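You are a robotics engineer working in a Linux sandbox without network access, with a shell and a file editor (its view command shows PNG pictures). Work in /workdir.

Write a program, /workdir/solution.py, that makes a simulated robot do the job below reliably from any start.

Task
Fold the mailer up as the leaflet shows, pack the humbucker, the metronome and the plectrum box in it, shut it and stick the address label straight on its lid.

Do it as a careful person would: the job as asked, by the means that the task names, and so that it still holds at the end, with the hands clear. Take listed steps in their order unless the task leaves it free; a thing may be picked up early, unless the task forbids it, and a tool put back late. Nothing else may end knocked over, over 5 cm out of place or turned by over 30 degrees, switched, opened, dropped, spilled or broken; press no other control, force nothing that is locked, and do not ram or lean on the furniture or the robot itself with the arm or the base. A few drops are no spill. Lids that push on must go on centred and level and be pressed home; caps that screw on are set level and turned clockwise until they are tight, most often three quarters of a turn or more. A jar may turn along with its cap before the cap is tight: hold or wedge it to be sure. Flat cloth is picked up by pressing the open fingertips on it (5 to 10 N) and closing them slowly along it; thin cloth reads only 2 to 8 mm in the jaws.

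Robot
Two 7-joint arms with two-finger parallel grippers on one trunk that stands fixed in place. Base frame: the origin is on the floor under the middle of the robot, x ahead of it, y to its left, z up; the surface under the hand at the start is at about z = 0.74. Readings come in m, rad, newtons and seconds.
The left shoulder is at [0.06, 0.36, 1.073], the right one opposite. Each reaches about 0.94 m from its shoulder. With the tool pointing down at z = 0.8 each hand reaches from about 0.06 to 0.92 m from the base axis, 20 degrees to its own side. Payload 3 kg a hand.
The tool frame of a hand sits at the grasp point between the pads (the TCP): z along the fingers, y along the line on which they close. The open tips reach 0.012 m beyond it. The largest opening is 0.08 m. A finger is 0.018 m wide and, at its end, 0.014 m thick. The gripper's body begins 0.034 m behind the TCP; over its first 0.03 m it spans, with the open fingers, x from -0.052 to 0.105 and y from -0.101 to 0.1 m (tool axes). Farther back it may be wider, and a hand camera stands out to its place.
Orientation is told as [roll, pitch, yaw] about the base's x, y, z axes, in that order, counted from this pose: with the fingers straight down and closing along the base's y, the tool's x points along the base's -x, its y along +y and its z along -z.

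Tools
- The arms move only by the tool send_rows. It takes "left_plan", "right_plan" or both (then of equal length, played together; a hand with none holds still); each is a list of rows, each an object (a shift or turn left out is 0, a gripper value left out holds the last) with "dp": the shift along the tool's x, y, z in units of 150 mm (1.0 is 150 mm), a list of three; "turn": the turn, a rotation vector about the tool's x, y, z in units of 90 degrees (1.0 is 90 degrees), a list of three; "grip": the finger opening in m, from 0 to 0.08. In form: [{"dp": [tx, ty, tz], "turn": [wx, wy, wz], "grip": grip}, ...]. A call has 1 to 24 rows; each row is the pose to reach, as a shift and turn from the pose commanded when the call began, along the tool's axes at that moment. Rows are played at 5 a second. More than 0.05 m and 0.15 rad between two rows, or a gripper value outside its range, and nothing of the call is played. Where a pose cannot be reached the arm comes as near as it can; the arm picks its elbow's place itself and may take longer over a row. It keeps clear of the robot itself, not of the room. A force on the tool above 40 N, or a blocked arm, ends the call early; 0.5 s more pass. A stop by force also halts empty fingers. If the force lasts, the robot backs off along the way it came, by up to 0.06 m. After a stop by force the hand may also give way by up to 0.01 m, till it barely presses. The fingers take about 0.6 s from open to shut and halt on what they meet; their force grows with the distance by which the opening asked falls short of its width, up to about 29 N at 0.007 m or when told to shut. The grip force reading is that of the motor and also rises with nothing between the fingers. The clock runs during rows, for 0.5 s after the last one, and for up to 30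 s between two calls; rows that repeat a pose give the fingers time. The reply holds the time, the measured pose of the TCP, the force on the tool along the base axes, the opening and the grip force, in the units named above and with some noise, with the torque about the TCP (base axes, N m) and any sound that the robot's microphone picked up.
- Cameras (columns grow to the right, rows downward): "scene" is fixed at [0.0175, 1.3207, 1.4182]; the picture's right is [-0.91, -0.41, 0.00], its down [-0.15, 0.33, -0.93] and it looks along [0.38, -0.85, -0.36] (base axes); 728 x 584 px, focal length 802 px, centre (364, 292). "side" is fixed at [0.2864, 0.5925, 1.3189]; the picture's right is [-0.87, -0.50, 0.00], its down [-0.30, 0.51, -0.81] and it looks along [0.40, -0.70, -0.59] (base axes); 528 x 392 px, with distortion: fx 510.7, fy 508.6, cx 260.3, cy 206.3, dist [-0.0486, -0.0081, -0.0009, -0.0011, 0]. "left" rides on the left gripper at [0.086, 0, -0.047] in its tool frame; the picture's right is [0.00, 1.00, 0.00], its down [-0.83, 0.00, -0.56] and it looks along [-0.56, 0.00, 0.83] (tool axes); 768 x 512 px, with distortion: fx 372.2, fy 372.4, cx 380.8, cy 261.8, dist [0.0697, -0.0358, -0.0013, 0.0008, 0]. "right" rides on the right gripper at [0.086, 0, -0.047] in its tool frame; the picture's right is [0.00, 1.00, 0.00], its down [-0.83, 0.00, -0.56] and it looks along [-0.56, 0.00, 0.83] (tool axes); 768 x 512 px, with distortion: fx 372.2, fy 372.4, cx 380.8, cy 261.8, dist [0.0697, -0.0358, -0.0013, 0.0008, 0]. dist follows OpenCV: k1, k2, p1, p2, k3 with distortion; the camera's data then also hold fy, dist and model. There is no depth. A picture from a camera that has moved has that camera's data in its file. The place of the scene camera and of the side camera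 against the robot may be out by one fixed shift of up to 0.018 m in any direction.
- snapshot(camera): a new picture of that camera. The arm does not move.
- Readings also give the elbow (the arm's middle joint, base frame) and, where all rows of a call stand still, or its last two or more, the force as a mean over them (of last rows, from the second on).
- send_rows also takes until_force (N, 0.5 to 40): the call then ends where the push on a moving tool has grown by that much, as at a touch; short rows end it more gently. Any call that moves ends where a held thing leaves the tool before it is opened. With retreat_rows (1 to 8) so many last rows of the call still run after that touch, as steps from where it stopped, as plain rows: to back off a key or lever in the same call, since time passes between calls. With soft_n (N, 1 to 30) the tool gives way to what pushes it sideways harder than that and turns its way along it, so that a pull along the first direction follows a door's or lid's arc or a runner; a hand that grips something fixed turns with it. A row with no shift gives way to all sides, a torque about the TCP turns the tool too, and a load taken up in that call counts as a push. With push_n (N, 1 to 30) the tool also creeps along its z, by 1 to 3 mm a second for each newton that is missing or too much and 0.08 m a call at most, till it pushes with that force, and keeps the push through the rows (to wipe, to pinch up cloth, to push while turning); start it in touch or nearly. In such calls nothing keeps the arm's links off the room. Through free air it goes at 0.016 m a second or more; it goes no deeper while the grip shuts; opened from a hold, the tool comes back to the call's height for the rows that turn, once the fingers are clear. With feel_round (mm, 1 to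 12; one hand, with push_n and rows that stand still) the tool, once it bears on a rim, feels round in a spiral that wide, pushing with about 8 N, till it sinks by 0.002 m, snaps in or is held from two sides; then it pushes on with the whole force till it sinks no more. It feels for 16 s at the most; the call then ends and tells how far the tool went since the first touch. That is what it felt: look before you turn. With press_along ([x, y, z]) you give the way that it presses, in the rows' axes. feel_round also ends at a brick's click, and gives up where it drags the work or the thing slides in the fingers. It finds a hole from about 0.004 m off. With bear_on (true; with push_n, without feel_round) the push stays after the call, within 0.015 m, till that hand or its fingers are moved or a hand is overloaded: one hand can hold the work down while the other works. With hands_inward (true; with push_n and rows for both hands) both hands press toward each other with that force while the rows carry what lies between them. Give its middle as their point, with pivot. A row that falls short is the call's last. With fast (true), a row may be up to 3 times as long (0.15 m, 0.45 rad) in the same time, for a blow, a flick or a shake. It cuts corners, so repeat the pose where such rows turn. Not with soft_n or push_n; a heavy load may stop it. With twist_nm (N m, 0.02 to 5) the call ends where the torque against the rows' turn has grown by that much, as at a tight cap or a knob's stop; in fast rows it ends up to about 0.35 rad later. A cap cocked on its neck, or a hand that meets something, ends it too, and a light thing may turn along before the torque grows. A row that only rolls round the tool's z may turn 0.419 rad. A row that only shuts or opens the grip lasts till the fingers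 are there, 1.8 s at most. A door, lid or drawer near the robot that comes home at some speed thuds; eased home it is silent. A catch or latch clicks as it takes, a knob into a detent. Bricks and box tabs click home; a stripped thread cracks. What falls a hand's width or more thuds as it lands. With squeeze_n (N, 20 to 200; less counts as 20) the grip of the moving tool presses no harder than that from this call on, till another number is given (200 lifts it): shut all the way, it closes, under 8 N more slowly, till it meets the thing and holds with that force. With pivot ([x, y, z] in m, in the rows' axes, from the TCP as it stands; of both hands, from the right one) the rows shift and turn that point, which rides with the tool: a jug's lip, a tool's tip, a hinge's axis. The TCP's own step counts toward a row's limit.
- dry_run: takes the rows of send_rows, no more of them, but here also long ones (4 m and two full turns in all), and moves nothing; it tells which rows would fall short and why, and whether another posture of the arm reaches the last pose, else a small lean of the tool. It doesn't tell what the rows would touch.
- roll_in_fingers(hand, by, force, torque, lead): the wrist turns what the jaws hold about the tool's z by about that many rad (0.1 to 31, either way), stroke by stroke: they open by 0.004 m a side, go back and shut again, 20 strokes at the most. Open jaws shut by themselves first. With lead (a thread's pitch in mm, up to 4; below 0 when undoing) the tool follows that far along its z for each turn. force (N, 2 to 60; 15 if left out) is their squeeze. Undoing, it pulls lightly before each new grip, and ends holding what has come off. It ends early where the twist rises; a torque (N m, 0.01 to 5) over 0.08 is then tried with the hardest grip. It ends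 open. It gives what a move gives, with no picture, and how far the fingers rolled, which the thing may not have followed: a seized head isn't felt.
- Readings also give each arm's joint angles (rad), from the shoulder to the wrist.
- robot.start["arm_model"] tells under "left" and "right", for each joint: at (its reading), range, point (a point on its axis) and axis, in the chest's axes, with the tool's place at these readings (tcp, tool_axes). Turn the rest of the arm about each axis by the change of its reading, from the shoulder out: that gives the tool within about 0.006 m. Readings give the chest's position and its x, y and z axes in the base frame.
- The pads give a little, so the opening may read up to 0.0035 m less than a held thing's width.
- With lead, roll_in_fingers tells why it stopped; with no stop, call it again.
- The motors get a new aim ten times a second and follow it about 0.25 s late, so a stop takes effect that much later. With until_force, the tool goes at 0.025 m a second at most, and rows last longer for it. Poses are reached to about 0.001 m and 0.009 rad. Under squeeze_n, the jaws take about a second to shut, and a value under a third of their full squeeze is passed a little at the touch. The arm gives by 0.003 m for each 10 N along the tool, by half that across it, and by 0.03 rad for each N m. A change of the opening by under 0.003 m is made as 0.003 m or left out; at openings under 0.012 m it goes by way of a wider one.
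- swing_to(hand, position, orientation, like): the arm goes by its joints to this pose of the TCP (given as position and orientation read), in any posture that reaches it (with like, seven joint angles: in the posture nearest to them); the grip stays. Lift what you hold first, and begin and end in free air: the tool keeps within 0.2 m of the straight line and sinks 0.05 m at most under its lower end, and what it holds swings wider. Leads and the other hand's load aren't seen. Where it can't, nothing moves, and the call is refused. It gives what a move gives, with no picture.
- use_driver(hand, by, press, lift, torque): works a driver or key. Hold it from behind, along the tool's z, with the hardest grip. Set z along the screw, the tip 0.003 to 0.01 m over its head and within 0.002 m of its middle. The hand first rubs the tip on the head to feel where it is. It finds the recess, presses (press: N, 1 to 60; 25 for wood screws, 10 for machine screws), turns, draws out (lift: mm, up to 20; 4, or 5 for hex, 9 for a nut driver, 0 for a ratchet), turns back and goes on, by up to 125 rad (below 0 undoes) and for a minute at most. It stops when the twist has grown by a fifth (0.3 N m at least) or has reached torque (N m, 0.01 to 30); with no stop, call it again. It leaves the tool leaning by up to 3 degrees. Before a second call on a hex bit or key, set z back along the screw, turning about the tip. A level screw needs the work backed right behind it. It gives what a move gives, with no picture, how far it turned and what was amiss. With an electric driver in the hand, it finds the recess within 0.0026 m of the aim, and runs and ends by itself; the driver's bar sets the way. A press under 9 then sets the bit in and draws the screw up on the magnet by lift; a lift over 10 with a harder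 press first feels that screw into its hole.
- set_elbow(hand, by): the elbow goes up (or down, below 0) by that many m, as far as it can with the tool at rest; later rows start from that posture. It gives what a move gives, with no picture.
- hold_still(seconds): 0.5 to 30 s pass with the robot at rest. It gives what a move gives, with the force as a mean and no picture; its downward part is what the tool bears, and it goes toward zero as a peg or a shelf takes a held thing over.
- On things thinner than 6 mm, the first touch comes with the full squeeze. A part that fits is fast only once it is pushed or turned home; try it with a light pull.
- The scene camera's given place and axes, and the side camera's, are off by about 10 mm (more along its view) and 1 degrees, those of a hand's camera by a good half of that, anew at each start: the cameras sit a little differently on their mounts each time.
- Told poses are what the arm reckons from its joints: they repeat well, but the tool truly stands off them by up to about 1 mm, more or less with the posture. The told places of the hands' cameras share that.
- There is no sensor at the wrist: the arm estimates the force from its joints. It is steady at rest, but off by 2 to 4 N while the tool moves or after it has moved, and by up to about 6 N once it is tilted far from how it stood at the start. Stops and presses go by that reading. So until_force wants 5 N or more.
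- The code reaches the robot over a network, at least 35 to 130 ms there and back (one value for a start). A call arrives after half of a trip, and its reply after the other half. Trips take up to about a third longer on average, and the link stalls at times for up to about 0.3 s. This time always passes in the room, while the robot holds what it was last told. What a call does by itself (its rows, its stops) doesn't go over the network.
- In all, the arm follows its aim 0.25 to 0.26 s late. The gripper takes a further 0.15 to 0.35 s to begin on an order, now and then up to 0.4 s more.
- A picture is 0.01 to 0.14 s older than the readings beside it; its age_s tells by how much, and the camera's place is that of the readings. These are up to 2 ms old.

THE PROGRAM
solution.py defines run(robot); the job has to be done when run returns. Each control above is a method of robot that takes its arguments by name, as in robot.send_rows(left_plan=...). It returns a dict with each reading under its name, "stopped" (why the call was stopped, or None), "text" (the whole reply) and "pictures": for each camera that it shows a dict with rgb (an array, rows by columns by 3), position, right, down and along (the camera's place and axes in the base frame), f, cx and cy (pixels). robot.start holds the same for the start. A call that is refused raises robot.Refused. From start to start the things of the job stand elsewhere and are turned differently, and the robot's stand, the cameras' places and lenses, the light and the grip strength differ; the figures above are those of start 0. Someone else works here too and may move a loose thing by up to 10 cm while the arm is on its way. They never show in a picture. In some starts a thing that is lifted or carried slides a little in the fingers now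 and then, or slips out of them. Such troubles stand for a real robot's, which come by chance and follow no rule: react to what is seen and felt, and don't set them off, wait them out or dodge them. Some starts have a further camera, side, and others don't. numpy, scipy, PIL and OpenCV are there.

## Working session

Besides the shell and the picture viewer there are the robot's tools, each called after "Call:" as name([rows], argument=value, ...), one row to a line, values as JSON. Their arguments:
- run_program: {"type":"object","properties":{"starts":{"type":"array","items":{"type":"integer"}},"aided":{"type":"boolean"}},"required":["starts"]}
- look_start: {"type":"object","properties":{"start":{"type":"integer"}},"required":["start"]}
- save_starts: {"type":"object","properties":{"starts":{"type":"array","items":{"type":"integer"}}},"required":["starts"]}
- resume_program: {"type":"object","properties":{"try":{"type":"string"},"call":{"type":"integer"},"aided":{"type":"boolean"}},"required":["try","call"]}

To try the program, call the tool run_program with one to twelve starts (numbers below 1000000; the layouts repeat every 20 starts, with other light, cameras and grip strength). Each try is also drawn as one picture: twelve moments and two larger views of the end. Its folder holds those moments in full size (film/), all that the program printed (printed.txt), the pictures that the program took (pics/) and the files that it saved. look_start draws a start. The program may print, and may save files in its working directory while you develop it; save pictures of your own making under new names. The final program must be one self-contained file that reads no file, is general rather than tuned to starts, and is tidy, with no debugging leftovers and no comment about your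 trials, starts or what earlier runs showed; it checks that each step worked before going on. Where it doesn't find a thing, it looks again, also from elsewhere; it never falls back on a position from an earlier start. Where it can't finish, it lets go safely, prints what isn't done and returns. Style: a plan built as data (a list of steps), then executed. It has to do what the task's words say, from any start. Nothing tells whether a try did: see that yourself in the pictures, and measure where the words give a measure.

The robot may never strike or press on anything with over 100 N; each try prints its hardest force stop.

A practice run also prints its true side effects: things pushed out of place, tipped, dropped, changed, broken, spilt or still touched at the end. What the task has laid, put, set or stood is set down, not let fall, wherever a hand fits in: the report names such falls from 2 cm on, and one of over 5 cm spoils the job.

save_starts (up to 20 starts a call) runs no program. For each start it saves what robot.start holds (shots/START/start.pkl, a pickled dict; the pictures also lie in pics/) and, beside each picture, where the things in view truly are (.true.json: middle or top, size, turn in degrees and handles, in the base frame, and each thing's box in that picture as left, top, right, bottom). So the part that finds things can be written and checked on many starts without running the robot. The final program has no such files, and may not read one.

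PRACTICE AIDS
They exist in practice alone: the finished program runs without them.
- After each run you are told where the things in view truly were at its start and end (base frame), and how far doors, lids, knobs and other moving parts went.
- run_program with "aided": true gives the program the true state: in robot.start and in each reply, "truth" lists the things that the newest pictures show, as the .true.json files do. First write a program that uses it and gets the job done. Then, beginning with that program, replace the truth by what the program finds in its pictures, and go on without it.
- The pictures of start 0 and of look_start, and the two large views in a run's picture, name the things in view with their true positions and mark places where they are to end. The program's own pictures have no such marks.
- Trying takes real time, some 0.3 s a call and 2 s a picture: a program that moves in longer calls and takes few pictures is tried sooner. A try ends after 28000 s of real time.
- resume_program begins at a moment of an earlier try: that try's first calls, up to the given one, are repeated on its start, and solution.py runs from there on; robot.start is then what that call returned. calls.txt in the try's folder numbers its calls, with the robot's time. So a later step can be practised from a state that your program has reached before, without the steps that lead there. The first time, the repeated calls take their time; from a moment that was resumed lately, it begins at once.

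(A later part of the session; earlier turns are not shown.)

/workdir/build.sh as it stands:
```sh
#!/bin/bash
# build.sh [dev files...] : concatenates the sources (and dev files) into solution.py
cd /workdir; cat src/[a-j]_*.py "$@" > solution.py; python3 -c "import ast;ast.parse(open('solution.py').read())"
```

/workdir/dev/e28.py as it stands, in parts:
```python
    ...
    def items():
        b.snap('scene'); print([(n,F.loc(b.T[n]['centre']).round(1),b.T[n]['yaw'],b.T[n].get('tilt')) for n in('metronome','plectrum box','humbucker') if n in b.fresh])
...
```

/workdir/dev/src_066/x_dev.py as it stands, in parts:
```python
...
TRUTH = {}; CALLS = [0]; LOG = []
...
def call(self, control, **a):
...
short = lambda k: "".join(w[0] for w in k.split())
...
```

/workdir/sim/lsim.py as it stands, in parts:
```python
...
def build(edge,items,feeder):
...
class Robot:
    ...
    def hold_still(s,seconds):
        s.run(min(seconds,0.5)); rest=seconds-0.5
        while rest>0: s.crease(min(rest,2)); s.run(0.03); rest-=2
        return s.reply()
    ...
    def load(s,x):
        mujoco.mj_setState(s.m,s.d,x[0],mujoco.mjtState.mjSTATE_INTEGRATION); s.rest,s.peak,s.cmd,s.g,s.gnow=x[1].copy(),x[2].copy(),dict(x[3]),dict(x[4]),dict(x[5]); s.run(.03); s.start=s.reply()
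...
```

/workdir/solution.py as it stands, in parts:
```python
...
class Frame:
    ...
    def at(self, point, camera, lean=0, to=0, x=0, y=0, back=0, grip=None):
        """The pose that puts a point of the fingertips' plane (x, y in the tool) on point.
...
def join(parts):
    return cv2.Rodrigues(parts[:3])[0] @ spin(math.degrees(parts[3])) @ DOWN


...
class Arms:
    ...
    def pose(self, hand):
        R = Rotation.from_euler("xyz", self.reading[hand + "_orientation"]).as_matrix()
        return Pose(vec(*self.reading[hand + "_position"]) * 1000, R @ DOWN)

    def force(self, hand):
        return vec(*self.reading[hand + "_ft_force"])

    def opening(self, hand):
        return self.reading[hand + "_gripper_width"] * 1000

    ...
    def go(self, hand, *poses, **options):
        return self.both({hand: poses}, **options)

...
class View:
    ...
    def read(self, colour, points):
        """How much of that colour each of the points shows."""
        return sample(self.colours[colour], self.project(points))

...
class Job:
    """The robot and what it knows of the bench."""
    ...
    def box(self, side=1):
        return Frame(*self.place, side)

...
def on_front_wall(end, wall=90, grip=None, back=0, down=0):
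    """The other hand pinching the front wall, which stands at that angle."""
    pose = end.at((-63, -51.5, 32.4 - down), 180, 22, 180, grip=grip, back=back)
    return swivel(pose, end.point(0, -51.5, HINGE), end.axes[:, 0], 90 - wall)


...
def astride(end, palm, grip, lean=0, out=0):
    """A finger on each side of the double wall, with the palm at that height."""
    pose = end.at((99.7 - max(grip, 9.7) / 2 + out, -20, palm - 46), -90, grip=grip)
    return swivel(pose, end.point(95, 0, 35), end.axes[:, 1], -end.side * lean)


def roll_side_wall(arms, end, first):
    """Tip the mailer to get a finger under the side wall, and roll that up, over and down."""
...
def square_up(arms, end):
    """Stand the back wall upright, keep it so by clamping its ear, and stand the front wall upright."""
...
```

```bash
cd /workdir; cat src/c_model.py src/i_label.py; ls runs | tail -30; cat pq.sh tr.sh
```

```text
# ---------------------------------------------------------------- the things of the job

CARD = 2.8                      # thickness of the card
HINGE = CARD / 2                # height of the creases in the flat blank
TOP = 55.6                      # height of the folded box
# For each item: its size, the colour that tells it, how far that colour spreads round its
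# middle, and the block that shows against the table (the humbucker's sides mirror the table).
Item = namedtuple("Item", "length width height colour mark shown")
ITEMS = {
    "humbucker": Item(84, 38, 20, "silver", (36, 8), (68.5, 37, 17, 18)),
    "metronome": Item(64, 40, 18, "green", (8, 8), (62.5, 39, 0, 16)),
    "plectrum box": Item(50, 38, 18, "red", (42, 30), (50, 38, 0, 17)),
}
LABEL = (80, 60)
FEEDER_TOP = 76.0


def oblong(u0, u1, v0, v1):
    return [(u0, v0), (u1, v0), (u1, v1), (u0, v1)]


def prism(outline, z0, z1):
    return np.array([(u, v, z) for z in (z0, z1) for u, v in outline], float)


def mailer_panels():
    """For each panel of the blank: its parent, a point on its crease, the crease's axis, its corners."""
    tuck = [(82, 204.1)] + [tuple((60, 228.3) + 22 * unit(a)) for a in range(0, 91, 15)]
    ear = [(95, 55), (138, 55), (142.2, 59), (142.2, 86.9), (117.5, 101.3), (95, 102.6)]
    wing = [(87, 106), (97, 110), (107, 116.5), (117.5, 128), (124.5, 139), (130, 150), (130, 182.2), (87, 197.5)]
    panels = {
        "floor": (None, (0, 51.5), (-1, 0), oblong(-98.3, 98.3, -51.5, 51.5)),
        "front wall": ("floor", (0, -51.5), (-1, 0), oblong(-95, 95, -104.5, -51.5)),
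        "back wall": ("floor", (0, 51.5), (1, 0), oblong(-95, 95, 51.5, 104.4)),
        "lid": ("back wall", (0, 104.4), (1, 0), oblong(-87, 87, 104.4, 204.1)),
        "tuck flap": ("lid", (0, 204.1), (1, 0), tuck + [(-u, v) for u, v in tuck]),
    }
    for side, hand in zip((-1, 1), HANDS):
        for name, parent, crease, outline in (
                ("front ear", "front wall", 95, [(u, -v) for u, v in ear]),
                ("back ear", "back wall", 95, ear),
                ("lid wing", "lid", 87, wing),
                ("outer wall", "floor", 98.3, oblong(98.3, 151.1, -52.8, 52.8)),
                ("wall top", hand + " outer wall", 151.1, oblong(151.1, 158, -48.7, 48.7)),
                ("inner wall", hand + " wall top", 158, [(158, -48.7), (209, -45.4), (209, 45.4), (158, 48.7)])):
            panels[f"{hand} {name}"] = (parent, (side * crease, 0), (0, -side), [(side * u, v) for u, v in outline])
    return {name: (parent, vec(*point, HINGE), vec(*axis, 0), prism(outline, 0, CARD))
            for name, (parent, point, axis, outline) in panels.items()}


PANELS = mailer_panels()
SPRINGY = ("floor", "front wall", "back wall", "lid", "tuck flap", "left lid wing", "right lid wing")


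def folded(angles):
    """The mailer's panels as solids in its own frame, with its creases at these angles."""
    moves, solids = {None: (np.eye(3), np.zeros(3))}, []
    for name, (parent, point, axis, corners) in PANELS.items():
        R, shift = moves[parent]
        Q = turn(axis, angles.get(name, 0))
        R, shift = moves[name] = R @ Q, shift + R @ (point - Q @ point)
        solids.append(corners @ R.T + shift)
    return solids


def block(length, width, z0, z1):
    return prism(oblong(-length / 2, length / 2, -width / 2, width / 2), z0, z1)


def morph(mask, operation, size):
    return cv2.morphologyEx(np.uint8(mask), operation, np.ones((size, size), np.uint8)) > 0


def fringe(solids, margin, z=0, count=40):
    """Points at height z round the solids' footprint, that far outside it (inside, below 0)."""
    canvas = np.zeros((800, 800), np.uint8)
    for solid in solids:
        cv2.fillConvexPoly(canvas, cv2.convexHull(np.int32(solid[:, :2] + 400.5)), 1)
    canvas = np.uint8(morph(canvas, cv2.MORPH_CLOSE, 7))
    disc = cv2.getStructuringElement(cv2.MORPH_ELLIPSE, (2 * abs(margin) + 1,) * 2)
    canvas = (cv2.dilate if margin > 0 else cv2.erode)(canvas, disc)
    line = max(cv2.findContours(canvas, cv2.RETR_EXTERNAL, cv2.CHAIN_APPROX_NONE)[0], key=len)[:, 0] - 400
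    return np.insert(line[np.linspace(0, len(line), count, endpoint=False).astype(int)] * 1.0, 2, z, 1)


def placed(points, x, y, yaw):
    return points @ spin(yaw).T + (x, y, TABLE_Z)


def mailer_at(place, angles):
    return [placed(solid, *place) for solid in folded(angles)]


FEEDER = prism(oblong(-62, 62, -8, 112), 0, FEEDER_TOP)           # in the frame of the label that it holds out
HAND = fringe([block(64, 202, 0, 0), prism(oblong(-52, 105, -20, 20), 0, 0)], 1, count=60)   # seen from above


# ---------------------------------------------------------------- the label

GRIPPED = -31                   # where along the label's free edge the fingers take it
STICK_AT = (17, 0)              # where the leaflet shows the label on the lid


def on_label(label, bend, angle, grip=0, gap=0, back=0, pitch=None):
    """The lower pad under the label's free part, which rises at that angle from its bend (v, z).

    The hand also leans in sideways, which keeps the wrist away from the shoulder.
    """
    edge = (GRIPPED, *(bend + 20 * unit(180 - angle) - (gap, 0)))
    pose = label.at(edge, 0, 90 - (pitch or angle), -90, y=grip / 2, back=back - 12, grip=grip)
    return swivel(pose, label.point(*edge), pose.R[:, 1], 30)


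def beside_feeder(feeder, height, grip):
    pose = on_label(feeder, (0, height), 90, grip)
    return pose._replace(p=vec(max(pose.p[0], 500), pose.p[1] + 60, pose.p[2]))


def sight_label(job):
    job.arms.swing("right", beside_feeder(Frame(*job.label), 170, 80), "lean in")
    for height, reach in ((170, 130), (270, 200)):
        job.arms.go("right", beside_feeder(Frame(*job.label), height, 80))
        job.arms.wait(0.5)
        place = find_feeder([job.view("right")], job.label, (reach, reach, 45))
        if place is not None:
            job.label = place
            return Frame(*place)
    raise Trouble("the label is not in sight")


def peel_label(job):
    """Bend the label's free part up with one pad, pinch it, and roll the label off the feeder."""
    arms, feeder = job.arms, sight_label(job)

    def bent(angle, grip=80, gap=0, back=0):    # any steeper than 72, and the open upper finger would meet the feeder
        return on_label(feeder, (-10, FEEDER_TOP - 0.5), angle, grip, gap, back, max(angle, 72))

    arms.go("right", beside_feeder(feeder, 130, 80), bent(-20, 80, 5, 35), bent(-20, 80, 5))
    arms.go("right", *map(bent, np.linspace(0, 72, 10)), step=4)
    arms.go("right", *[bent(np.interp(grip, (0, 50), (90, 72)), grip) for grip in (*range(75, 10, -5), 0, 0, 0, 0)])
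    rolled = [swivel(bent(90, 0), feeder.point(-13, 0, FEEDER_TOP), feeder.axes[:, 1], angle) for angle in range(2, 22, 2)]
    arms.go("right", *rolled, raised(rolled[-1], 8), step=2.5)
    arms.go("right", on_label(feeder, (15, FEEDER_TOP + 50), 90), step=5)
    arms.go("right", beside_feeder(feeder, 170, 0))


def label_in_hand(job, spot):
    """Where the label lies that the right hand holds with its far part flat on the lid."""
    job.arms.wait(0.5)
    solid = prism(oblong(-40, 40, -10, 30), TOP, TOP + 0.5)
    place, share = fit([job.view("right")], lambda place: [placed(solid, *place)], (spot.x, spot.y, spot.yaw),
                       (10, 10, 15), "white", "not white", (45, 24, 12, 6, 4))
    if share < 0.3:
        raise Trouble("the label is not in the fingers")
    return place


def lay_label(job):
    """Lay the label's far part flat on the lid, press it on with the upper finger, and draw the lower one away."""
    arms, box = job.arms, job.box()
    target = spot = Frame(*box.point(*STICK_AT, 0)[:2], box.yaw)

    def laying(slope, pitch, grip=0):
        return on_label(spot, (30, TOP + 1) + 40 * unit(180 - slope), pitch, grip)

    arms.travel("left", job.box(-1).at((380, 0, 280), 0, grip=80))
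    arms.go("right", raised(laying(45, 90), 90))
    for last in (False, False, True):
        way = [raised(laying(45, 45), 25), *[laying(slope, 90 - slope) for slope in range(45, -1, -5)]]
        arms.go("right", *way, step=6)
        x, y, yaw = label_in_hand(job, spot) - (spot.x, spot.y, spot.yaw)
        spot_wanted = Frame(*(target.origin - spin(-yaw) @ (x, y, 0))[:2], target.yaw - yaw)
        if last or abs(spot_wanted.yaw - spot.yaw) < 2.5 and np.linalg.norm(spot_wanted.origin - spot.origin) < 6:
            break
        arms.go("right", *way[::-1], step=6)
        spot = spot_wanted
    arms.go("right", *[laying(0, 90, grip) for grip in (4, 8, 12, 16, 20, 20)])
    arms.go("right", *[laying(0, pitch, 20) for pitch in (92, 94, 96, 98, 100, 102, 104, 106, 106, 106)])
    pressed = arms.aim["right"]
    arms.go("right", *[Pose(pressed.p + pressed.R[:, 1] * (grip - 20) / 2, pressed.R, grip) for grip in range(24, 60, 4)])
    arms.go("right", raised(arms.aim["right"], 20), step=4)
    arms.go("right", raised(arms.aim["right"], 110))


def find_label_on_lid(job):
    views = job.views_from({"right": in_box(job.box(), 17, 20, 210, 80)})
    return find_label(views, job.place, (60, 30, 45), TOP)


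def press_label(job):
    """Dab the whole label down with the shut fingertips, and see that it lies straight."""
    arms, place = job.arms, find_label_on_lid(job)
    if place is None:
        raise Trouble("the label is not on the lid")
    label = Frame(*place)
    arms.go("right", in_box(label, 0, 20, TOP + 60, 0))
    for v in (20, 0, -20):
        for u in (0, -26, 26):
            arms.go("right", in_box(label, u, v, TOP + 12), in_box(label, u, v, TOP + 2))
            arms.go("right", in_box(label, u, v, TOP - 5), step=2, until_force=9)
            arms.go("right", in_box(label, u, v, TOP + 12))
    place = find_label_on_lid(job)
    job.labelled = place is not None and abs(wrap(place[2] - job.place[2], 180)) < 5
    arms.go("right", station(job.box()))


def stick_label(job):
    peel_label(job)
    lay_label(job)


060_start1
060_start11
060_start5
060_start8
061_start1
061_start13
061_start5
061_start8
062_start1
062_start13
062_start5
062_start8
063_start1
063_start16
063_start5
063_start9
064_start1
065_start1
066_start16
066_start5
066_start7
066_start9
067_start22
067_start27
067_start29
067_start36
067_start43
067_start50
067_start71
067_start94
#!/bin/bash
# compact print of a run's folders
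for d in runs/$1*; do echo "--- $d"; grep -v '^ *$' $d/printed.txt | grep -v '^   share' | sed -E 's/; the commanded pose is now the measured one//; s/\(the readings are from after the stop\)//; s/the force on the tool passed its limit at //; s/ (lfe|lbe|rfe|rbe|low|lwt|liw|row|rwt|riw)90\/(8[5-9]|9[0-5])//g' | cut -c1-${2:-170}; done
#!/bin/bash
# tr.sh run from to [q]: trace lines
sed -n "$2,$3p" runs/$1/trace.txt | grep -v 'snapshot' | sed 's/  */ /g; s/\[ /[/g; s/send_rows //; s/ (the readings.*//; s/stopped in/STOP/' | if [ -z "$4" ]; then sed 's/ q\[[^]]*\]//g'; else cat; fi | cut -c1-260
```

```bash
cd /workdir; ./pq.sh 067_start29 160; for s in 29 36 50 22 94; do echo == $s; grep -n "astride\|lock_end\|square_up" runs/067_start$s/trace.txt | wc -l; done
```

```text
--- runs/067_start29
== 0 find the things (call 0, t 0)
   mailer [508.6 -60.5  40.4] err [-0.4  0.5  0.4]  | 
   humb [524.8 279.  -17.3] true [526. 279. -17.] metr [415.9 268.9  28.8] true [ 417.  269. -151.] plec [740.7 316.8  19.6] true [ 742.  317. -160.] addr [ 630
   edge 349.0 {'front': array([424.,  40., -90.]), 'left': array([510.,  10., -90.]), 'right': array([510., 120., -90.]), 'packing': array([510.,  60., -90.])} 
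== 1 make room (call 41, t 48)
   mailer [508.6 -60.5  40.4] err [-0.4  0.5  0.4]  | 
   humb [509.7 399.4  -7.8] true [511. 400.  -8.] metr [408.6 299.1 -97.1] true [409. 298.  83.] plec [740.7 316.8  19.6] true [ 742.  317. -160.] addr [ 630.2 
== 2 lay out the blank (call 92, t 118)
   mailer [424.9  40.7 -89.8] err [-0.1 -0.3  0.2]  | 
== 3 raise the back wall (call 182, t 287)
   mailer [421.7  41.9 -89.4] err [-0.3 -0.1 -0.4] bw25/24 | 
== 4 fold the front wall (call 202, t 323)
   mailer [425.8  41.4 -89. ] err [-5.2  0.4 -0. ] f24/nan fw79/80 bw25/23 | 
== 5 fold the back wall (call 225, t 371)
   mailer [426.6  41.  -89.6] err [-0.4 -0.   0.4] bw82/82 fw80/80 l9/9 | 
== 6 fold and lock the left end (call 245, t 429)
   mailer [510.  10. -90.] err [-1.  1.  0.] low0/52 lwt0/38 liw0/70 bw82/81 fw80/80 l9/9 lbe90/82 | 
Giving up: the mailer does not look as it should
Not done: fold and lock the left end, fold and lock the right end, pack the metronome, pack the plectrum box, pack the humbucker, fold the lid's left wing, fold
== 29
45
== 36
46
== 50
45
== 22
126
== 94
114
```

```bash
cd /workdir; ./tr.sh 067_start29 258 312; head -5 runs/067_start29/calls.txt; sed -n 265,272p runs/067_start29/calls.txt | cut -c1-200
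```

```text
258 swing_to fold_end/fold_back_ear/swing t=459.5 L p[625.5 187.4 864.6] F[-1.1 1. 1. ] w80.0 R p[458.5 -58.4 786.1] F[-4.3 0.3 18.1] w2.9 
259 hold_still fold_end/fold_back_ear/swing/wait t=460.6 L p[625.5 187.3 864.8] F[-1.1 1. 1. ] w80.0 R p[458.5 -58.4 786.1] F[-4.1 0.5 18.3] w2.9 
260 fold_end/fold_back_ear/swing t=461.5 L p[626.7 186.8 865. ] F[-0.6 2.6 0.4] w80.0 R p[458.5 -58.4 786.1] F[-4.1 0.4 17.9] w2.9 
261 fold_end/fold_back_ear t=467.4 L p[524.2 121.6 781.2] F[2.8 3.9 -1. ] w9.8 R p[458.5 -58.4 786. ] F[-4.1 0.1 18.4] w2.9 
262 fold_end/fold_back_ear t=468.7 L p[532.6 96.1 781.1] F[-0.7 3.4 -1.9] w10.0 R p[458.5 -58.4 786. ] F[-4. 0.3 18. ] w2.9 
263 hold_still fold_end/fold_back_ear/wait t=475.3 L p[532.5 96.2 781. ] F[-0.5 3.7 -2.3] w9.9 R p[458.6 -58.4 785.9] F[-3.6 0.4 17.4] w2.9 
264 fold_end/fold_back_ear t=477.4 L p[495.5 176.9 835. ] F[1.1 1.2 -1.8] w15.9 R p[458.7 -58.4 785.9] F[-3.4 -0.2 17.1] w2.9 
265 swing_to fold_end/fold_back_ear/swing t=481.0 L p[489.4 212.8 881.3] F[-1.6 0.9 0.3] w15.9 R p[458.7 -58.4 785.8] F[-3.1 0.5 16.5] w2.9 
266 hold_still fold_end/fold_back_ear/swing/wait t=482.1 L p[489.6 212.7 881.3] F[-1.6 0.9 0.2] w15.9 R p[458.7 -58.4 785.8] F[-2.8 0.7 16.1] w2.9 
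267 fold_end/fold_back_ear/swing t=483.5 L p[490.1 211.4 882.8] F[-1.2 1.7 -0.6] w0.0 R p[458.8 -58.4 785.8] F[-3.9 -0.2 18. ] w2.9 
268 fold_end/lock_end/roll_side_wall t=484.7 L p[481.8 248.4 847.4] F[-0.7 0.9 0. ] w0.0 R p[453.9 -64.2 799.3] F[-1.2 0.1 0.7] w2.7 
269 fold_end/lock_end/roll_side_wall t=486.0 L p[482.4 248.8 767.4] F[-0.4 0.9 0.1] w0.0 R p[453.8 -64.2 799.3] F[-1.7 -0.3 1.1] w2.9 
270 fold_end/lock_end/roll_side_wall t=488.2 L p[482.4 214.6 777.6] F[1.9 3.2 0.5] w0.0 R p[458. -59.6 785.6] F[-4.4 -3.8 16.6] w2.9 
271 fold_end/lock_end/roll_side_wall t=489.3 L p[482.8 200.6 791.3] F[-0.8 6.9 1.2] w0.0 R p[458.2 -59.6 785.6] F[-4.9 -4.9 17. ] w2.7 
272 fold_end/lock_end/roll_side_wall t=490.4 L p[482.1 183.6 805.7] F[0.2 4.6 0.6] w0.0 R p[458.2 -59.6 785.6] F[-4.3 -3.7 16.8] w2.7 
273 fold_end/lock_end/roll_side_wall t=491.9 L p[482.1 168.9 814.2] F[2.3 3.6 -1.2] w9.9 R p[458.2 -59.5 785.6] F[-4.1 -3.4 16.4] w2.7 
274 fold_end/lock_end/roll_side_wall t=493.3 L p[482.4 163.8 808. ] F[1.5 4.4 -0.6] w44.7 R p[458.3 -59.4 785.6] F[-4. -3. 16.2] w2.7 
275 fold_end/lock_end/roll_side_wall t=494.6 L p[481.9 154.2 801.1] F[2.8 3.2 1. ] w59.7 R p[458.3 -59.4 785.5] F[-4.5 -3.5 17.5] w2.7 
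276 fold_end/lock_end/roll_side_wall t=496.2 L p[482. 136.6 801. ] F[0.4 2.5 -0.7] w54.5 R p[458.4 -59.3 785.5] F[-4.5 -3.8 17.3] w2.7 
277 fold_end/lock_end/roll_side_wall t=497.2 L p[482.3 119.5 805.4] F[1.9 5. -0.2] w47.0 R p[458.5 -59.3 785.5] F[-4.5 -2.4 16.9] w2.7 
278 fold_end/lock_end/roll_side_wall t=498.3 L p[482.7 104.6 808.8] F[1.1 4.3 1.8] w42.1 R p[458.5 -59.3 785.5] F[-4. -2.8 16.7] w2.7 
279 fold_end/lock_end/roll_side_wall t=499.6 L p[482. 96.1 803.2] F[-0.6 5. 1.8] w41.9 R p[458.5 -59.4 785.5] F[-4.2 -2.8 17.7] w2.7 
280 fold_end/lock_end/roll_side_wall t=501.8 L p[487.9 93.1 794.8] F[-0.1 1.4 4.3] w38.3 R p[458.5 -59.3 785.4] F[-3.1 -1.2 15.6] w2.7 
281 fold_end/lock_end/roll_side_wall t=502.8 L p[490.9 94.1 784.7] F[-0.8 -0.2 4.6] w28.6 R p[458.5 -59.3 785.4] F[-3.3 -1.8 16. ] w2.7 
282 fold_end/lock_end/roll_side_wall t=504.2 L p[490.8 98.3 780. ] F[-2.5 0.4 13.3] w21.7 R p[458.5 -59.1 785.4] F[-2.4 -1.7 15.2] w2.7 
283 fold_end/lock_end/square_up t=505.8 L p[492.3 99.7 770. ] F[-0.5 0.4 18.1] w18.6 R p[458.5 -59.1 785.3] F[-2.6 -2.3 15.4] w2.7 
284 fold_end/lock_end/square_up/leave_front_wall t=506.7 L p[492.1 99.8 769.4] F[-0.9 0.8 17.2] w18.4 R p[458.2 -59. 785.3] F[0.9 -1.7 3.6] w2.7 
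285 fold_end/lock_end/square_up/leave_front_wall/grip t=507.9 L p[492.1 100. 769.1] F[-0.5 0.4 15.6] w18.0 R p[457.6 -58.6 784.6] F[-1.4 0.3 1. ] w29.8 
286 fold_end/lock_end/square_up/leave_front_wall t=510.2 L p[491.7 101.1 766.8] F[0.8 3.1 7.9] w17.8 R p[435.4 -92. 916.1] F[-0.3 0.3 -0.4] w29.8 
287 swing_to fold_end/lock_end/square_up/leave_front_wall/swing t=514.0 L p[491.3 101.3 765.8] F[0.9 2.2 6. ] w17.5 R p[509.3 -189.8 982.1] F[-0.3 1.1 0.1] w29.8 
288 hold_still fold_end/lock_end/square_up/leave_front_wall/swing/wait t=515.1 L p[491.3 101.4 765.7] F[0.9 2.1 6.4] w17.4 R p[509.4 -189.6 982. ] F[-0.3 1. 0.1] w29.8 
289 fold_end/lock_end/square_up/leave_front_wall/swing t=516.7 L p[491.3 101.6 765.7] F[0.8 3. 6.7] w16.8 R p[510.4 -190.5 982.3] F[-0.4 -0.1 0.5] w80.0 
290 fold_end/lock_end/square_up t=521.9 L p[491.2 101.4 765.7] F[0.6 3.7 6.3] w16.9 R p[613.1 -17.6 942.2] F[0.9 2.1 1.4] w80.0 
291 fold_end/lock_end/square_up t=524.2 L p[490.5 100.4 765.6] F[-0.7 0.6 5.3] w16.7 R p[543.1 -18.1 950.8] F[2.5 0.3 0.6] w80.0 
292 fold_end/lock_end/square_up t=525.4 L p[490.6 103.3 765.2] F[-0.8 0.9 5.8] w9.5 R p[543.3 -18. 950.7] F[2.9 0.2 0.4] w80.0 
293 fold_end/lock_end/square_up t=526.7 L p[490.7 103.4 765.1] F[-4.9 0.3 16.1] w9.5 R p[543. -17.9 950.7] F[2.8 0.5 0. ] w80.0 
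294 fold_end/lock_end/square_up t=531.6 L p[492. 103.4 765. ] F[-0.4 -0.2 13.9] w9.1 R p[510.6 -190.7 982.4] F[-0.4 1.8 0. ] w80.0 
295 swing_to fold_end/lock_end/square_up/take_front_wall/swing t=533.5 L p[492.2 103.4 765. ] F[0.2 -0.7 13.3] w9.1 R p[430.7 -92.1 936. ] F[-1.1 0.5 1.8] w80.0 
296 hold_still fold_end/lock_end/square_up/take_front_wall/swing/wait t=534.8 L p[492.3 103.4 764.9] F[1. -0.7 13.1] w9.0 R p[430.8 -91.9 936.1] F[-0.8 0.3 1.8] w80.0 
297 fold_end/lock_end/square_up/take_front_wall/swing t=536.2 L p[492.3 103.4 764.9] F[0.4 -0.6 12.8] w9.0 R p[431.1 -90.2 935.4] F[-0.2 0.1 1.2] w46.0 
298 fold_end/lock_end/square_up/take_front_wall t=538.8 L p[492.4 103.5 764.9] F[-1.1 -0.1 15. ] w9.0 R p[452. -57.6 785.1] F[-1.7 -0.2 0.3] w30.0 
299 fold_end/lock_end/square_up/take_front_wall/pinch/grip t=540.2 L p[492.6 103.6 764.8] F[0.3 0.9 14.3] w9.1 R p[452.5 -57.6 784.9] F[-0.3 -0.3 0.1] w2.7 
300 fold_end/lock_end/square_up/take_front_wall t=541.3 L p[492.6 103.7 764.8] F[0.6 1.1 14.6] w9.1 R p[458.7 -57.6 785.1] F[-1.7 -2.6 4.3] w2.9 
301 fold_end/lock_end/square_up t=542.3 L p[492.6 103.7 764.7] F[0.1 1.5 14.7] w9.1 R p[460.5 -57.5 785.1] F[-2.2 -3. 8.5] w2.9 
302 fold_end/lock_end t=543.6 L p[492.7 103.2 764.4] F[1.9 4. 15.2] w12.2 R p[460.5 -57.5 785. ] F[-3.2 -3. 9.4] w2.9 
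303 fold_end/lock_end t=544.8 L p[492.6 103.9 764.4] F[2. 3.4 15.5] w9.0 R p[460.5 -57.4 785. ] F[-3.3 -3.1 9.6] w2.9 
304 fold_end/lock_end t=546.0 L p[492.6 103.7 764.1] F[0.9 4.6 15.4] w12.2 R p[460.5 -57.4 785. ] F[-3.8 -3.4 11.1] w2.9 
305 fold_end/lock_end t=547.3 L p[492.5 104. 764.3] F[-2.1 1.3 16.5] w9.3 R p[460.6 -57.4 785. ] F[-2.9 -2.3 9.7] w2.9 
306 fold_end/lock_end t=548.5 L p[492.6 103.3 764.1] F[-0.6 5.6 18.1] w13.4 R p[460.6 -57.4 785. ] F[-2.8 -2.6 9.3] w2.9 
307 fold_end/lock_end t=549.8 L p[492.6 104. 764. ] F[-1.3 3.4 18.6] w9.2 R p[460.6 -57.3 785. ] F[-2.8 -2.1 9.3] w2.9 
308 fold_end/lock_end t=551.0 L p[492.7 104. 764. ] F[0. 5. 18.] w12.2 R p[460.6 -57.3 785. ] F[-3.4 -2.8 10.4] w2.9 
309 fold_end/lock_end t=553.1 L p[489.4 154.4 866. ] F[-0.9 0.7 -1.6] w30.2 R p[460.7 -56.9 785.2] F[-2.3 -1.9 9.3] w2.9 
310 swing_to fold_end/lock_end/swing t=556.1 L p[510. 210. 982.2] F[1.1 1.2 -1.5] w30.2 R p[460.7 -56.8 785.2] F[-2.4 -1.2 9.1] w2.9 
311 hold_still fold_end/lock_end/swing/wait t=557.3 L p[510. 210. 982.2] F[1. 1.3 -1.6] w30.2 R p[460.7 -56.8 785.2] F[-2.5 -1. 9.3] w2.9 
312 fold_end/lock_end/swing t=558.7 L p[509.6 210. 982.4] F[0.9 1.4 -1.6] w80.0 R p[460.7 -56.8 785.2] F[-2.2 -1.1 9.1] w2.9 
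1 1.9 s send_rows
2 3.7 s send_rows
3 4.9 s hold_still
4 5.1 s snapshot
5 5.3 s snapshot
265 481.0 s swing_to
266 482.1 s hold_still
267 483.5 s send_rows
268 484.7 s send_rows
269 486.0 s send_rows
270 488.2 s send_rows
271 489.3 s send_rows
272 490.4 s send_rows
```

```bash
cd /workdir; for r in 060_start1 060_start11 060_start5 060_start8 061_start1 061_start13 061_start5 061_start8 062_start1 062_start13 062_start5 062_start8 063_start1 063_start16 063_start5 063_start9 066_start16 066_start5 066_start7 066_start9 067_start22 067_start94 067_start43; do echo "$r: $(grep 'click' runs/$r/trace.txt | awk '{print $1, $3}' | sed 's/fold_end\///' | tr '\n' ';')"; done
```

```text
060_start1: 
060_start11: 
060_start5: 
060_start8: 
061_start1: 
061_start13: 
061_start5: 
061_start8: 
062_start1: 
062_start13: 
062_start5: 
062_start8: 189 press_home;
063_start1: 182 press_home;240 press_home;
063_start16: 251 press_home;305 fold_end;
063_start5: 
063_start9: 
066_start16: 330 press_home;424 roll_side_wall;
066_start5: 257 press_home;314 press_home;
066_start7: 
066_start9: 
067_start22: 405 lock_end;505 lock_end/roll_side_wall;
067_start94: 299 lock_end;360 lock_end;
067_start43: grep: runs/060_start1/trace.txt: No such file or directory
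grep: runs/060_start11/trace.txt: No such file or directory
grep: runs/060_start5/trace.txt: No such file or directory
grep: runs/060_start8/trace.txt: No such file or directory
```

```bash
cd /workdir; for r in 067_start94; do n=$(grep -n 'roll_side_wall' runs/$r/trace.txt | head -1 | cut -d: -f1); ./tr.sh $r $((n+11)) $((n+125)) | grep -v "swing\|hold_still" | sed 's/fold_end\///' | cut -c1-170 | head -90; done
```

```text
200 lock_end/roll_side_wall t=340.8 L p[492.3 95.9 802.6] F[0.9 2.9 2.9] w42.0 R p[468.5 -57.9 784.9] F[-0.3 -3.9 14.6] w2.8 
201 lock_end/roll_side_wall t=343.1 L p[498.7 93. 794.3] F[-0.2 0.3 4.5] w38.5 R p[468.5 -57.8 784.8] F[-0.5 -4.1 15.1] w2.8 
202 lock_end/roll_side_wall t=344.1 L p[501. 94.6 783.3] F[-1. -2.2 5.7] w30.8 R p[468.5 -57.8 784.8] F[-0.1 -4.3 14.7] w2.8 
203 lock_end/roll_side_wall t=345.5 L p[500.8 98.5 776.9] F[-0.2 -1.3 10.2] w23.4 R p[468.7 -57.1 784.7] F[-1.1 -4.4 15.2] w2.8 
204 lock_end/square_up t=347.2 L p[502. 99.7 769.8] F[-2.6 2.9 23. ] w19.9 R p[468.7 -57. 784.6] F[-0.8 -4.3 14.5] w2.8 
205 lock_end/square_up/leave_front_wall t=348.0 L p[502.1 99.9 769.3] F[-3. 3. 22.2] w19.6 R p[468.4 -57. 784.6] F[1.4 -4. 2.3] w2.8 
206 lock_end/square_up/leave_front_wall/grip t=349.2 L p[502.6 100.1 769.1] F[-2.4 2.8 20.9] w19.2 R p[467.6 -56.9 783.7] F[2.2 -1.2 0.4] w29.7 
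207 lock_end/square_up/leave_front_wall t=351.2 L p[502.5 100.2 768.1] F[0.3 3.1 16.9] w18.9 R p[446.2 -90.3 915.1] F[2.7 -2.5 0.4] w29.7 
211 lock_end/square_up t=361.6 L p[502.3 101.3 765.1] F[-0.3 1.4 11.1] w17.1 R p[623. -18. 941.8] F[3.5 -1.8 3.6] w80.1 
212 lock_end/square_up t=363.8 L p[501.9 100.9 764.9] F[-0.8 0.5 10.5] w16.8 R p[552.5 -17.4 950.7] F[5.9 -1.4 3.7] w80.1 
213 lock_end/square_up t=365.0 L p[501.5 102.9 764.8] F[1.7 -0.2 8.4] w9.5 R p[552.8 -17.4 950.3] F[5.8 -0.7 2.3] w80.1 
214 lock_end/square_up t=366.2 L p[501.6 103. 764.6] F[-4.3 -2. 17.2] w9.1 R p[552.6 -17.9 950.5] F[6.7 -2.2 3.6] w80.1 
215 lock_end/square_up t=371.1 L p[501.8 103.3 764.5] F[-2.2 -0.2 17.2] w9.1 R p[520.3 -190.2 981.9] F[1.1 1.4 0.7] w80.1 
219 lock_end/square_up/take_front_wall t=377.8 L p[502. 103.3 764.5] F[-3.5 0.2 17.6] w8.8 R p[462.3 -57.3 785.4] F[0.7 -3.5 0.4] w30.1 
220 lock_end/square_up/take_front_wall/pinch/grip t=379.0 L p[502.2 103.5 764.5] F[-1.8 0.7 16.5] w8.8 R p[462.2 -57.6 785.4] F[-0.9 -2.5 0.6] w2.8 
221 lock_end/square_up/take_front_wall t=380.0 L p[502.2 103.6 764.5] F[-1.5 0. 16.2] w8.8 R p[468.5 -57.7 785.7] F[-0.1 -5.4 5.5] w2.8 
222 lock_end/square_up t=381.0 L p[502.3 103.6 764.5] F[-0.9 0. 14.8] w9.1 R p[470. -57.7 785.9] F[-0.6 -6.9 10.1] w2.8 
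223 lock_end t=382.2 L p[502.4 103. 764. ] F[-3.2 3.5 18. ] w12.3 R p[470. -57.7 785.9] F[-0.4 -6.8 9.2] w2.8 
224 lock_end t=383.9 L p[502.4 104.1 763.7] F[0. 2.5 19.6] w9.1 R p[470.1 -57.5 785.9] F[-0.6 -6. 10.1] w2.8 
225 lock_end t=385.2 L p[502.3 103.8 763.5] F[-0.2 3.7 22.6] w12.3 R p[470.1 -57.5 785.8] F[1.4 -4.8 8.7] w2.8 
226 lock_end t=386.4 L p[502.4 104.2 763.7] F[-4. 0.4 22.5] w9.1 R p[470.1 -57.5 785.8] F[1. -4.8 8.9] w2.8 
227 lock_end t=387.6 L p[502.6 103.1 763.7] F[-2.2 7.1 22.2] w13.3 R p[470.1 -57.5 785.8] F[1.3 -4.5 9.4] w2.8 
228 lock_end t=388.8 L p[502.6 103.7 763.8] F[-2.7 1.7 20. ] w9.1 R p[470.1 -57.4 785.8] F[1.2 -4.5 8.7] w2.8 
229 lock_end t=390.0 L p[502.9 104. 763.8] F[-3.4 6.4 23.5] w12.3 R p[470.1 -57.4 785.8] F[1.5 -5. 8.5] w2.8 
230 lock_end t=392.0 L p[500. 154.6 865.3] F[0.4 -0.4 -2.6] w30.1 R p[470.2 -57.3 785.7] F[0.3 -5.6 9.9] w2.8 
234 leave_front_wall t=398.4 L p[519.7 210.6 981.6] F[1.9 0.9 0.2] w79.8 R p[468.6 -57.1 785.5] F[2.4 -3.4 2.1] w2.8 
235 leave_front_wall/grip t=400.0 L p[519.8 210.6 981.7] F[1.9 0.9 0.1] w79.8 R p[468.6 -57. 785.7] F[1.9 -0.7 -1.2] w29.7 
236 leave_front_wall t=401.8 L p[519.9 210.6 981.5] F[0.8 0.6 1. ] w79.8 R p[461.9 -91.1 917. ] F[1.6 -1.2 -0.3] w29.7 
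240 look/views_from/travel t=407.8 L p[519.7 210.4 982.8] F[0.3 1.6 -0.4] w79.8 R p[520.1 -189.7 982.1] F[3.4 0.6 0. ] w80.1 
241 look/views_from/travel t=408.7 L p[519.7 210.4 982.6] F[0.3 1.5 -0.5] w79.8 R p[520.1 -189.7 982.1] F[3.4 0.6 0.1] w80.1 
245 look/views_from/travel t=412.7 L p[450.7 210.6 1052.5] F[1.8 0.3 1.8] w79.8 R p[520.6 -190.2 981.8] F[3.3 -0.8 0.9] w80.1 
246 look/views_from/travel t=414.0 L p[450.8 210.8 1052.6] F[2. 0. -0.8] w79.8 R p[450.2 -190.1 1051.6] F[1.1 -1.1 0.9] w80.1 
250 look/views_from/travel t=419.2 L p[580.4 210.8 1092.3] F[-1.2 -0.1 1. ] w79.8 R p[450.2 -190.4 1052.3] F[0.9 1.3 0.4] w80.1 
251 look/views_from/travel t=420.6 L p[580. 210.7 1092.7] F[1.5 -0.7 -1.1] w79.8 R p[580.3 -190.5 1092.2] F[1.3 -0.4 -0.6] w80.1 
258 take_front_wall t=432.4 L p[580.7 210.5 1092.6] F[1.3 0.2 0. ] w79.8 R p[462.9 -57.9 784.7] F[2. -2.7 -0.5] w30.1 
259 take_front_wall/pinch/grip t=433.6 L p[580.6 210.5 1092.6] F[1.3 0.2 0. ] w79.8 R p[462.9 -57.9 784.7] F[1.9 -2.7 -0.6] w2.8 
260 take_front_wall t=434.7 L p[580.6 210.5 1092.7] F[1.4 0.1 0. ] w79.8 R p[468.4 -56.8 784.9] F[-1. 0.1 4.8] w2.8 
261 slide t=437.6 L p[520.2 210.3 982.5] F[1.1 1.7 2.6] w79.8 R p[469.2 -58.2 784.9] F[-0.1 -1. 5.5] w2.8 
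262 fold_end t=438.4 L p[519.9 210.4 983. ] F[1.1 1.8 2.6] w79.8 R p[469.2 -58.2 784.9] F[-0.8 -0.6 18.4] w2.8 
263 lock_end/roll_side_wall t=441.9 L p[491.8 249.7 847.6] F[2. -0.6 0.3] w0.0 R p[464.9 -63.2 798.2] F[2.3 -0.7 1. ] w2.8 
264 lock_end/roll_side_wall t=443.1 L p[492.1 249.9 768. ] F[1.1 1.1 1.7] w0.0 R p[464.8 -63.5 798. ] F[1.4 -0.3 0.1] w2.8 
265 lock_end/roll_side_wall t=445.4 L p[492.2 215.4 778.3] F[1.3 0.1 0.1] w0.0 R p[469. -58.4 785. ] F[-1.3 -6. 18.3] w2.8 
266 lock_end/roll_side_wall t=446.6 L p[491.4 200.3 791.3] F[1.2 1.5 -2.7] w0.0 R p[469.1 -58.3 785. ] F[-1.7 -6.4 18.7] w2.8 
267 lock_end/roll_side_wall t=447.6 L p[491.5 184.4 805.7] F[1.9 -0.2 -3.4] w0.0 R p[469.1 -58.3 785. ] F[-1.1 -6.4 18.7] w2.8 
268 lock_end/roll_side_wall t=449.1 L p[491.8 170.3 814.3] F[0.7 0.1 -2.2] w10.1 R p[469.2 -58.3 785. ] F[-0.6 -5.7 18.6] w2.8 
269 lock_end/roll_side_wall t=450.5 L p[491.6 164.8 808.1] F[1.8 0. -1.1] w45.1 R p[469.2 -58.2 784.9] F[-1. -5.8 18.6] w2.8 
270 lock_end/roll_side_wall t=451.8 L p[491.1 155.1 801.9] F[1.6 1.7 -1.2] w59.8 R p[469.3 -58.2 784.9] F[-0.8 -5.8 18.4] w2.8 
271 lock_end/roll_side_wall t=452.8 L p[491.6 137.8 801.7] F[2.9 0.6 -1.1] w54.9 R p[469.3 -58.2 784.9] F[-1. -5.3 18.4] w2.8 
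272 lock_end/roll_side_wall t=453.8 L p[491.5 119.7 805.6] F[0.9 -0.6 -3.3] w47.9 R p[469.3 -58.2 784.9] F[-0.3 -5.1 18.1] w2.8 
273 lock_end/roll_side_wall t=454.8 L p[490.8 105.8 808.8] F[1.3 2.6 -0.9] w42.3 R p[469.4 -58.2 784.9] F[0. -4.4 17. ] w2.8 
274 lock_end/roll_side_wall t=456.0 L p[491.4 96.9 802.9] F[1. 2. -0.1] w42.3 R p[469.4 -58.2 784.9] F[-0.5 -4.9 18.1] w2.8 
275 lock_end/roll_side_wall t=458.5 L p[497.3 95.1 794. ] F[-1. 2.2 1.9] w38.5 R p[469.5 -58.1 784.9] F[-0.1 -4.2 17.6] w2.8 
276 lock_end/roll_side_wall t=459.7 L p[499.2 95.7 783.6] F[0.6 0.7 4. ] w29.7 R p[469.5 -58.1 784.9] F[0.5 -5. 17.7] w2.8 
277 lock_end/roll_side_wall t=461.0 L p[498.6 100.3 775.3] F[0.7 -0.9 1.6] w20.3 R p[469.5 -58.1 784.8] F[0.2 -5.1 18. ] w2.8 
278 lock_end/square_up t=463.1 L p[500. 101.4 765.8] F[-0.7 -3. 6.7] w16.8 R p[469.5 -58. 784.8] F[0.2 -5.1 18.1] w2.8 
279 lock_end/square_up/leave_front_wall t=463.9 L p[500. 101.4 765.7] F[-1.2 -2.7 6.9] w16.8 R p[469.3 -58. 784.8] F[3. -3.6 4.9] w2.8 
280 lock_end/square_up/leave_front_wall/grip t=465.6 L p[500.1 101.4 765.6] F[-1.1 -2.5 6.8] w16.4 R p[469.1 -58. 784.9] F[2.1 -4.4 0.3] w29.7 
281 lock_end/square_up/leave_front_wall t=467.6 L p[500. 101.6 765.4] F[-0.3 -2.3 6.6] w16.4 R p[446.7 -91.8 915. ] F[0.1 -0.7 -0.9] w29.7 
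285 lock_end/square_up t=477.3 L p[499.9 102. 765. ] F[0.3 -1.9 4.9] w16.4 R p[623. -16.9 942.7] F[6.3 -1.8 3. ] w80.1 
286 lock_end/square_up t=479.5 L p[499.9 102.2 764.9] F[0.4 -1.5 5.1] w16.4 R p[552.6 -17.3 950. ] F[2.9 -0.4 4.1] w80.1 
287 lock_end/square_up t=481.2 L p[500. 105.5 764.6] F[0. -0.6 5.6] w8.8 R p[552.6 -17. 950. ] F[3.7 -0.6 3.4] w80.1 
288 lock_end/square_up t=482.4 L p[500.1 105.5 764.5] F[-2.1 -0.1 14.7] w9.1 R p[552.6 -17.2 950.1] F[4.9 -1. 3.4] w80.1 
289 lock_end/square_up t=487.2 L p[500.4 105.4 764.5] F[-2.4 0.1 14.1] w9.1 R p[519.9 -190. 981.7] F[0.6 -0.7 0.7] w80.1 
293 lock_end/square_up/take_front_wall t=494.0 L p[500.6 105.5 764.3] F[0.2 -1.1 13.1] w9.1 R p[462.3 -57.7 784.6] F[1.8 -1.7 0.2] w30.1 
294 lock_end/square_up/take_front_wall/pinch/grip t=495.2 L p[500.6 105.4 764.3] F[-1.6 0.1 15. ] w9.1 R p[462.5 -57.7 784. ] F[3.5 -1.3 0.8] w2.8 
295 lock_end/square_up/take_front_wall t=496.2 L p[500.7 105.5 764.3] F[-1.1 -0.7 15.3] w9.1 R p[468.5 -57.8 784.5] F[0.6 -4.1 4.9] w2.8 
296 lock_end/square_up t=497.2 L p[500.7 105.5 764.3] F[0.1 -0.9 12.5] w9.1 R p[470.1 -57.9 784.2] F[3.1 -4.2 12. ] w2.8 
297 lock_end t=498.4 L p[500.7 103.9 763.6] F[-2.6 0.3 16. ] w12.9 R p[470.3 -57.8 784.1] F[3.9 -3.6 10.8] w2.8 
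298 lock_end t=499.6 L p[500.9 105.9 763.8] F[-3.2 3.6 16.7] w9.1 R p[470.3 -57.5 784.1] F[2.7 -3.9 9.7] w2.8 
299 lock_end t=500.9 L p[500.8 104.8 762.3] F[1.9 0. 13.1] w12.3 R p[470.3 -57.5 784.1] F[3. -3.7 9.5] w2.8 heard: click
300 lock_end t=502.9 L p[499.6 155.7 866.9] F[0.4 -0.9 0.2] w30.1 R p[470.3 -57.5 784.1] F[2.6 -3.6 10.3] w2.8 
304 leave_front_wall t=509.4 L p[520.3 210. 982.4] F[2.7 1.1 -0.3] w79.4 R p[469.1 -57.4 784.2] F[4.5 -1.4 2.4] w2.8 
305 leave_front_wall/grip t=511.2 L p[520.4 210. 982.3] F[2.8 1. -0.3] w79.4 R p[468.7 -57.4 784.2] F[2.2 -1.2 -0.2] w29.7 
306 leave_front_wall t=513.0 L p[519.7 209.4 982.3] F[1.6 3. 1.5] w79.4 R p[461.1 -91. 915.5] F[2.1 -1.7 0.9] w29.7 
310 look/views_from/travel t=518.2 L p[519.7 209.4 982.3] F[0.4 1.5 -0.3] w79.4 R p[520.4 -190.5 982.3] F[0.6 1.1 0. ] w80.1 
311 look/views_from/travel t=519.1 L p[519.7 209.4 982.3] F[0.5 1.5 -0.3] w79.4 R p[520.4 -190.5 982.3] F[0.7 1.2 0. ] w80.1 
```

```bash
cd /workdir; cp -r src dev/src_067; cat > src/x_click.py <<'EOF'

def run(robot):
    model = pickle.load(open("/workdir/shots/1/start.pkl", "rb"))["arm_model"]
    fresh = robot.hold_still(seconds=0.5); robot.start.update(fresh, arm_model=model)
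    job = Job(robot); arms = job.arms
    state, _ = pickle.load(open("/workdir/runs/067_start29/state6.pkl", "rb"))
    job.place = state["sites"]["left"]; end = job.box(-1)
    arms.aim = {"left": end.at((200, -20, 130), -90, 10), "right": on_front_wall(end, down=5)}
    def tell(what):
        arms.call("snapshot", camera="scene")
        print(what, "z%.1f" % (arms.pose("left").p[2] - 752 + 46), "F", arms.force("left"), "w%.1f" % arms.opening("left"), "R", arms.force("right"), "clicks", arms.clicks,
              " ".join(f"{short(k[7:])}{t['now']:.0f}" for k, t in TRUTH.items() if k[:7] == "mailer " and t.get("now", 0) > 3))
    try:
        exec(open("/workdir/dev/click_exp.py").read(), {**globals(), **locals()})
    except Exception: print(traceback.format_exc())
    print(" " * 3000)
EOF
cat > dev/click_exp.py <<'EOF'
tell("start")
roll_side_wall(arms, end, True); tell("rolled")
arms.go(end.hand, astride(end, 63, 16), astride(end, 56, 16), step=3); tell("56")
for palm, grip in ((54, 12), (52, 12), (50, 12), (48, 12), (46, 12), (44, 12), (42, 12)):
    if arms.force("left")[2] > 33 or arms.clicks: break
    arms.go(end.hand, *[astride(end, palm, grip)] * 3, step=3); tell((palm, grip))
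if not arms.clicks:
    square_up(arms, end); tell("squared")
    for palm, grip in ((51, 12), (49, 12), (47, 12), (45, 12), (43, 12), (41, 12), (39, 12)):
        if arms.force("left")[2] > 33 or arms.clicks: break
        arms.go(end.hand, *[astride(end, palm, grip)] * 3, step=3); tell((palm, grip))
EOF
cat > mk_exp.sh <<'EOF'
#!/bin/bash
# mk_exp.sh harness body : inlines the body in the harness and builds
cd /workdir; python3 - "$1" "$2" <<'PY'
import sys, re, textwrap
h = open(sys.argv[1]).read(); b = open(sys.argv[2]).read()
h = re.sub(r'( *)exec\(open.*\n', lambda m: textwrap.indent(b, m.group(1)), h)
open('dev/_exp.py', 'w').write(h)
PY
./build.sh src/x_dev.py dev/_exp.py
EOF
chmod +x mk_exp.sh; ./mk_exp.sh src/x_click.py dev/click_exp.py; tail -30 solution.py
```

```text
        fresh = robot.hold_still(seconds=0.5); robot.start.update(fresh, arm_model=model)
    try: _run(robot)
    except Exception: print(traceback.format_exc())
    print(" " * 3000)

def run(robot):
    model = pickle.load(open("/workdir/shots/1/start.pkl", "rb"))["arm_model"]
    fresh = robot.hold_still(seconds=0.5); robot.start.update(fresh, arm_model=model)
    job = Job(robot); arms = job.arms
    state, _ = pickle.load(open("/workdir/runs/067_start29/state6.pkl", "rb"))
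    job.place = state["sites"]["left"]; end = job.box(-1)
    arms.aim = {"left": end.at((200, -20, 130), -90, 10), "right": on_front_wall(end, down=5)}
    def tell(what):
        arms.call("snapshot", camera="scene")
        print(what, "z%.1f" % (arms.pose("left").p[2] - 752 + 46), "F", arms.force("left"), "w%.1f" % arms.opening("left"), "R", arms.force("right"), "clicks", arms.clicks,
              " ".join(f"{short(k[7:])}{t['now']:.0f}" for k, t in TRUTH.items() if k[:7] == "mailer " and t.get("now", 0) > 3))
    try:
        tell("start")
        roll_side_wall(arms, end, True); tell("rolled")
        arms.go(end.hand, astride(end, 63, 16), astride(end, 56, 16), step=3); tell("56")
        for palm, grip in ((54, 12), (52, 12), (50, 12), (48, 12), (46, 12), (44, 12), (42, 12)):
            if arms.force("left")[2] > 33 or arms.clicks: break
            arms.go(end.hand, *[astride(end, palm, grip)] * 3, step=3); tell((palm, grip))
        if not arms.clicks:
            square_up(arms, end); tell("squared")
            for palm, grip in ((51, 12), (49, 12), (47, 12), (45, 12), (43, 12), (41, 12), (39, 12)):
                if arms.force("left")[2] > 33 or arms.clicks: break
                arms.go(end.hand, *[astride(end, palm, grip)] * 3, step=3); tell((palm, grip))
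    except Exception: print(traceback.format_exc())
    print(" " * 3000)
```

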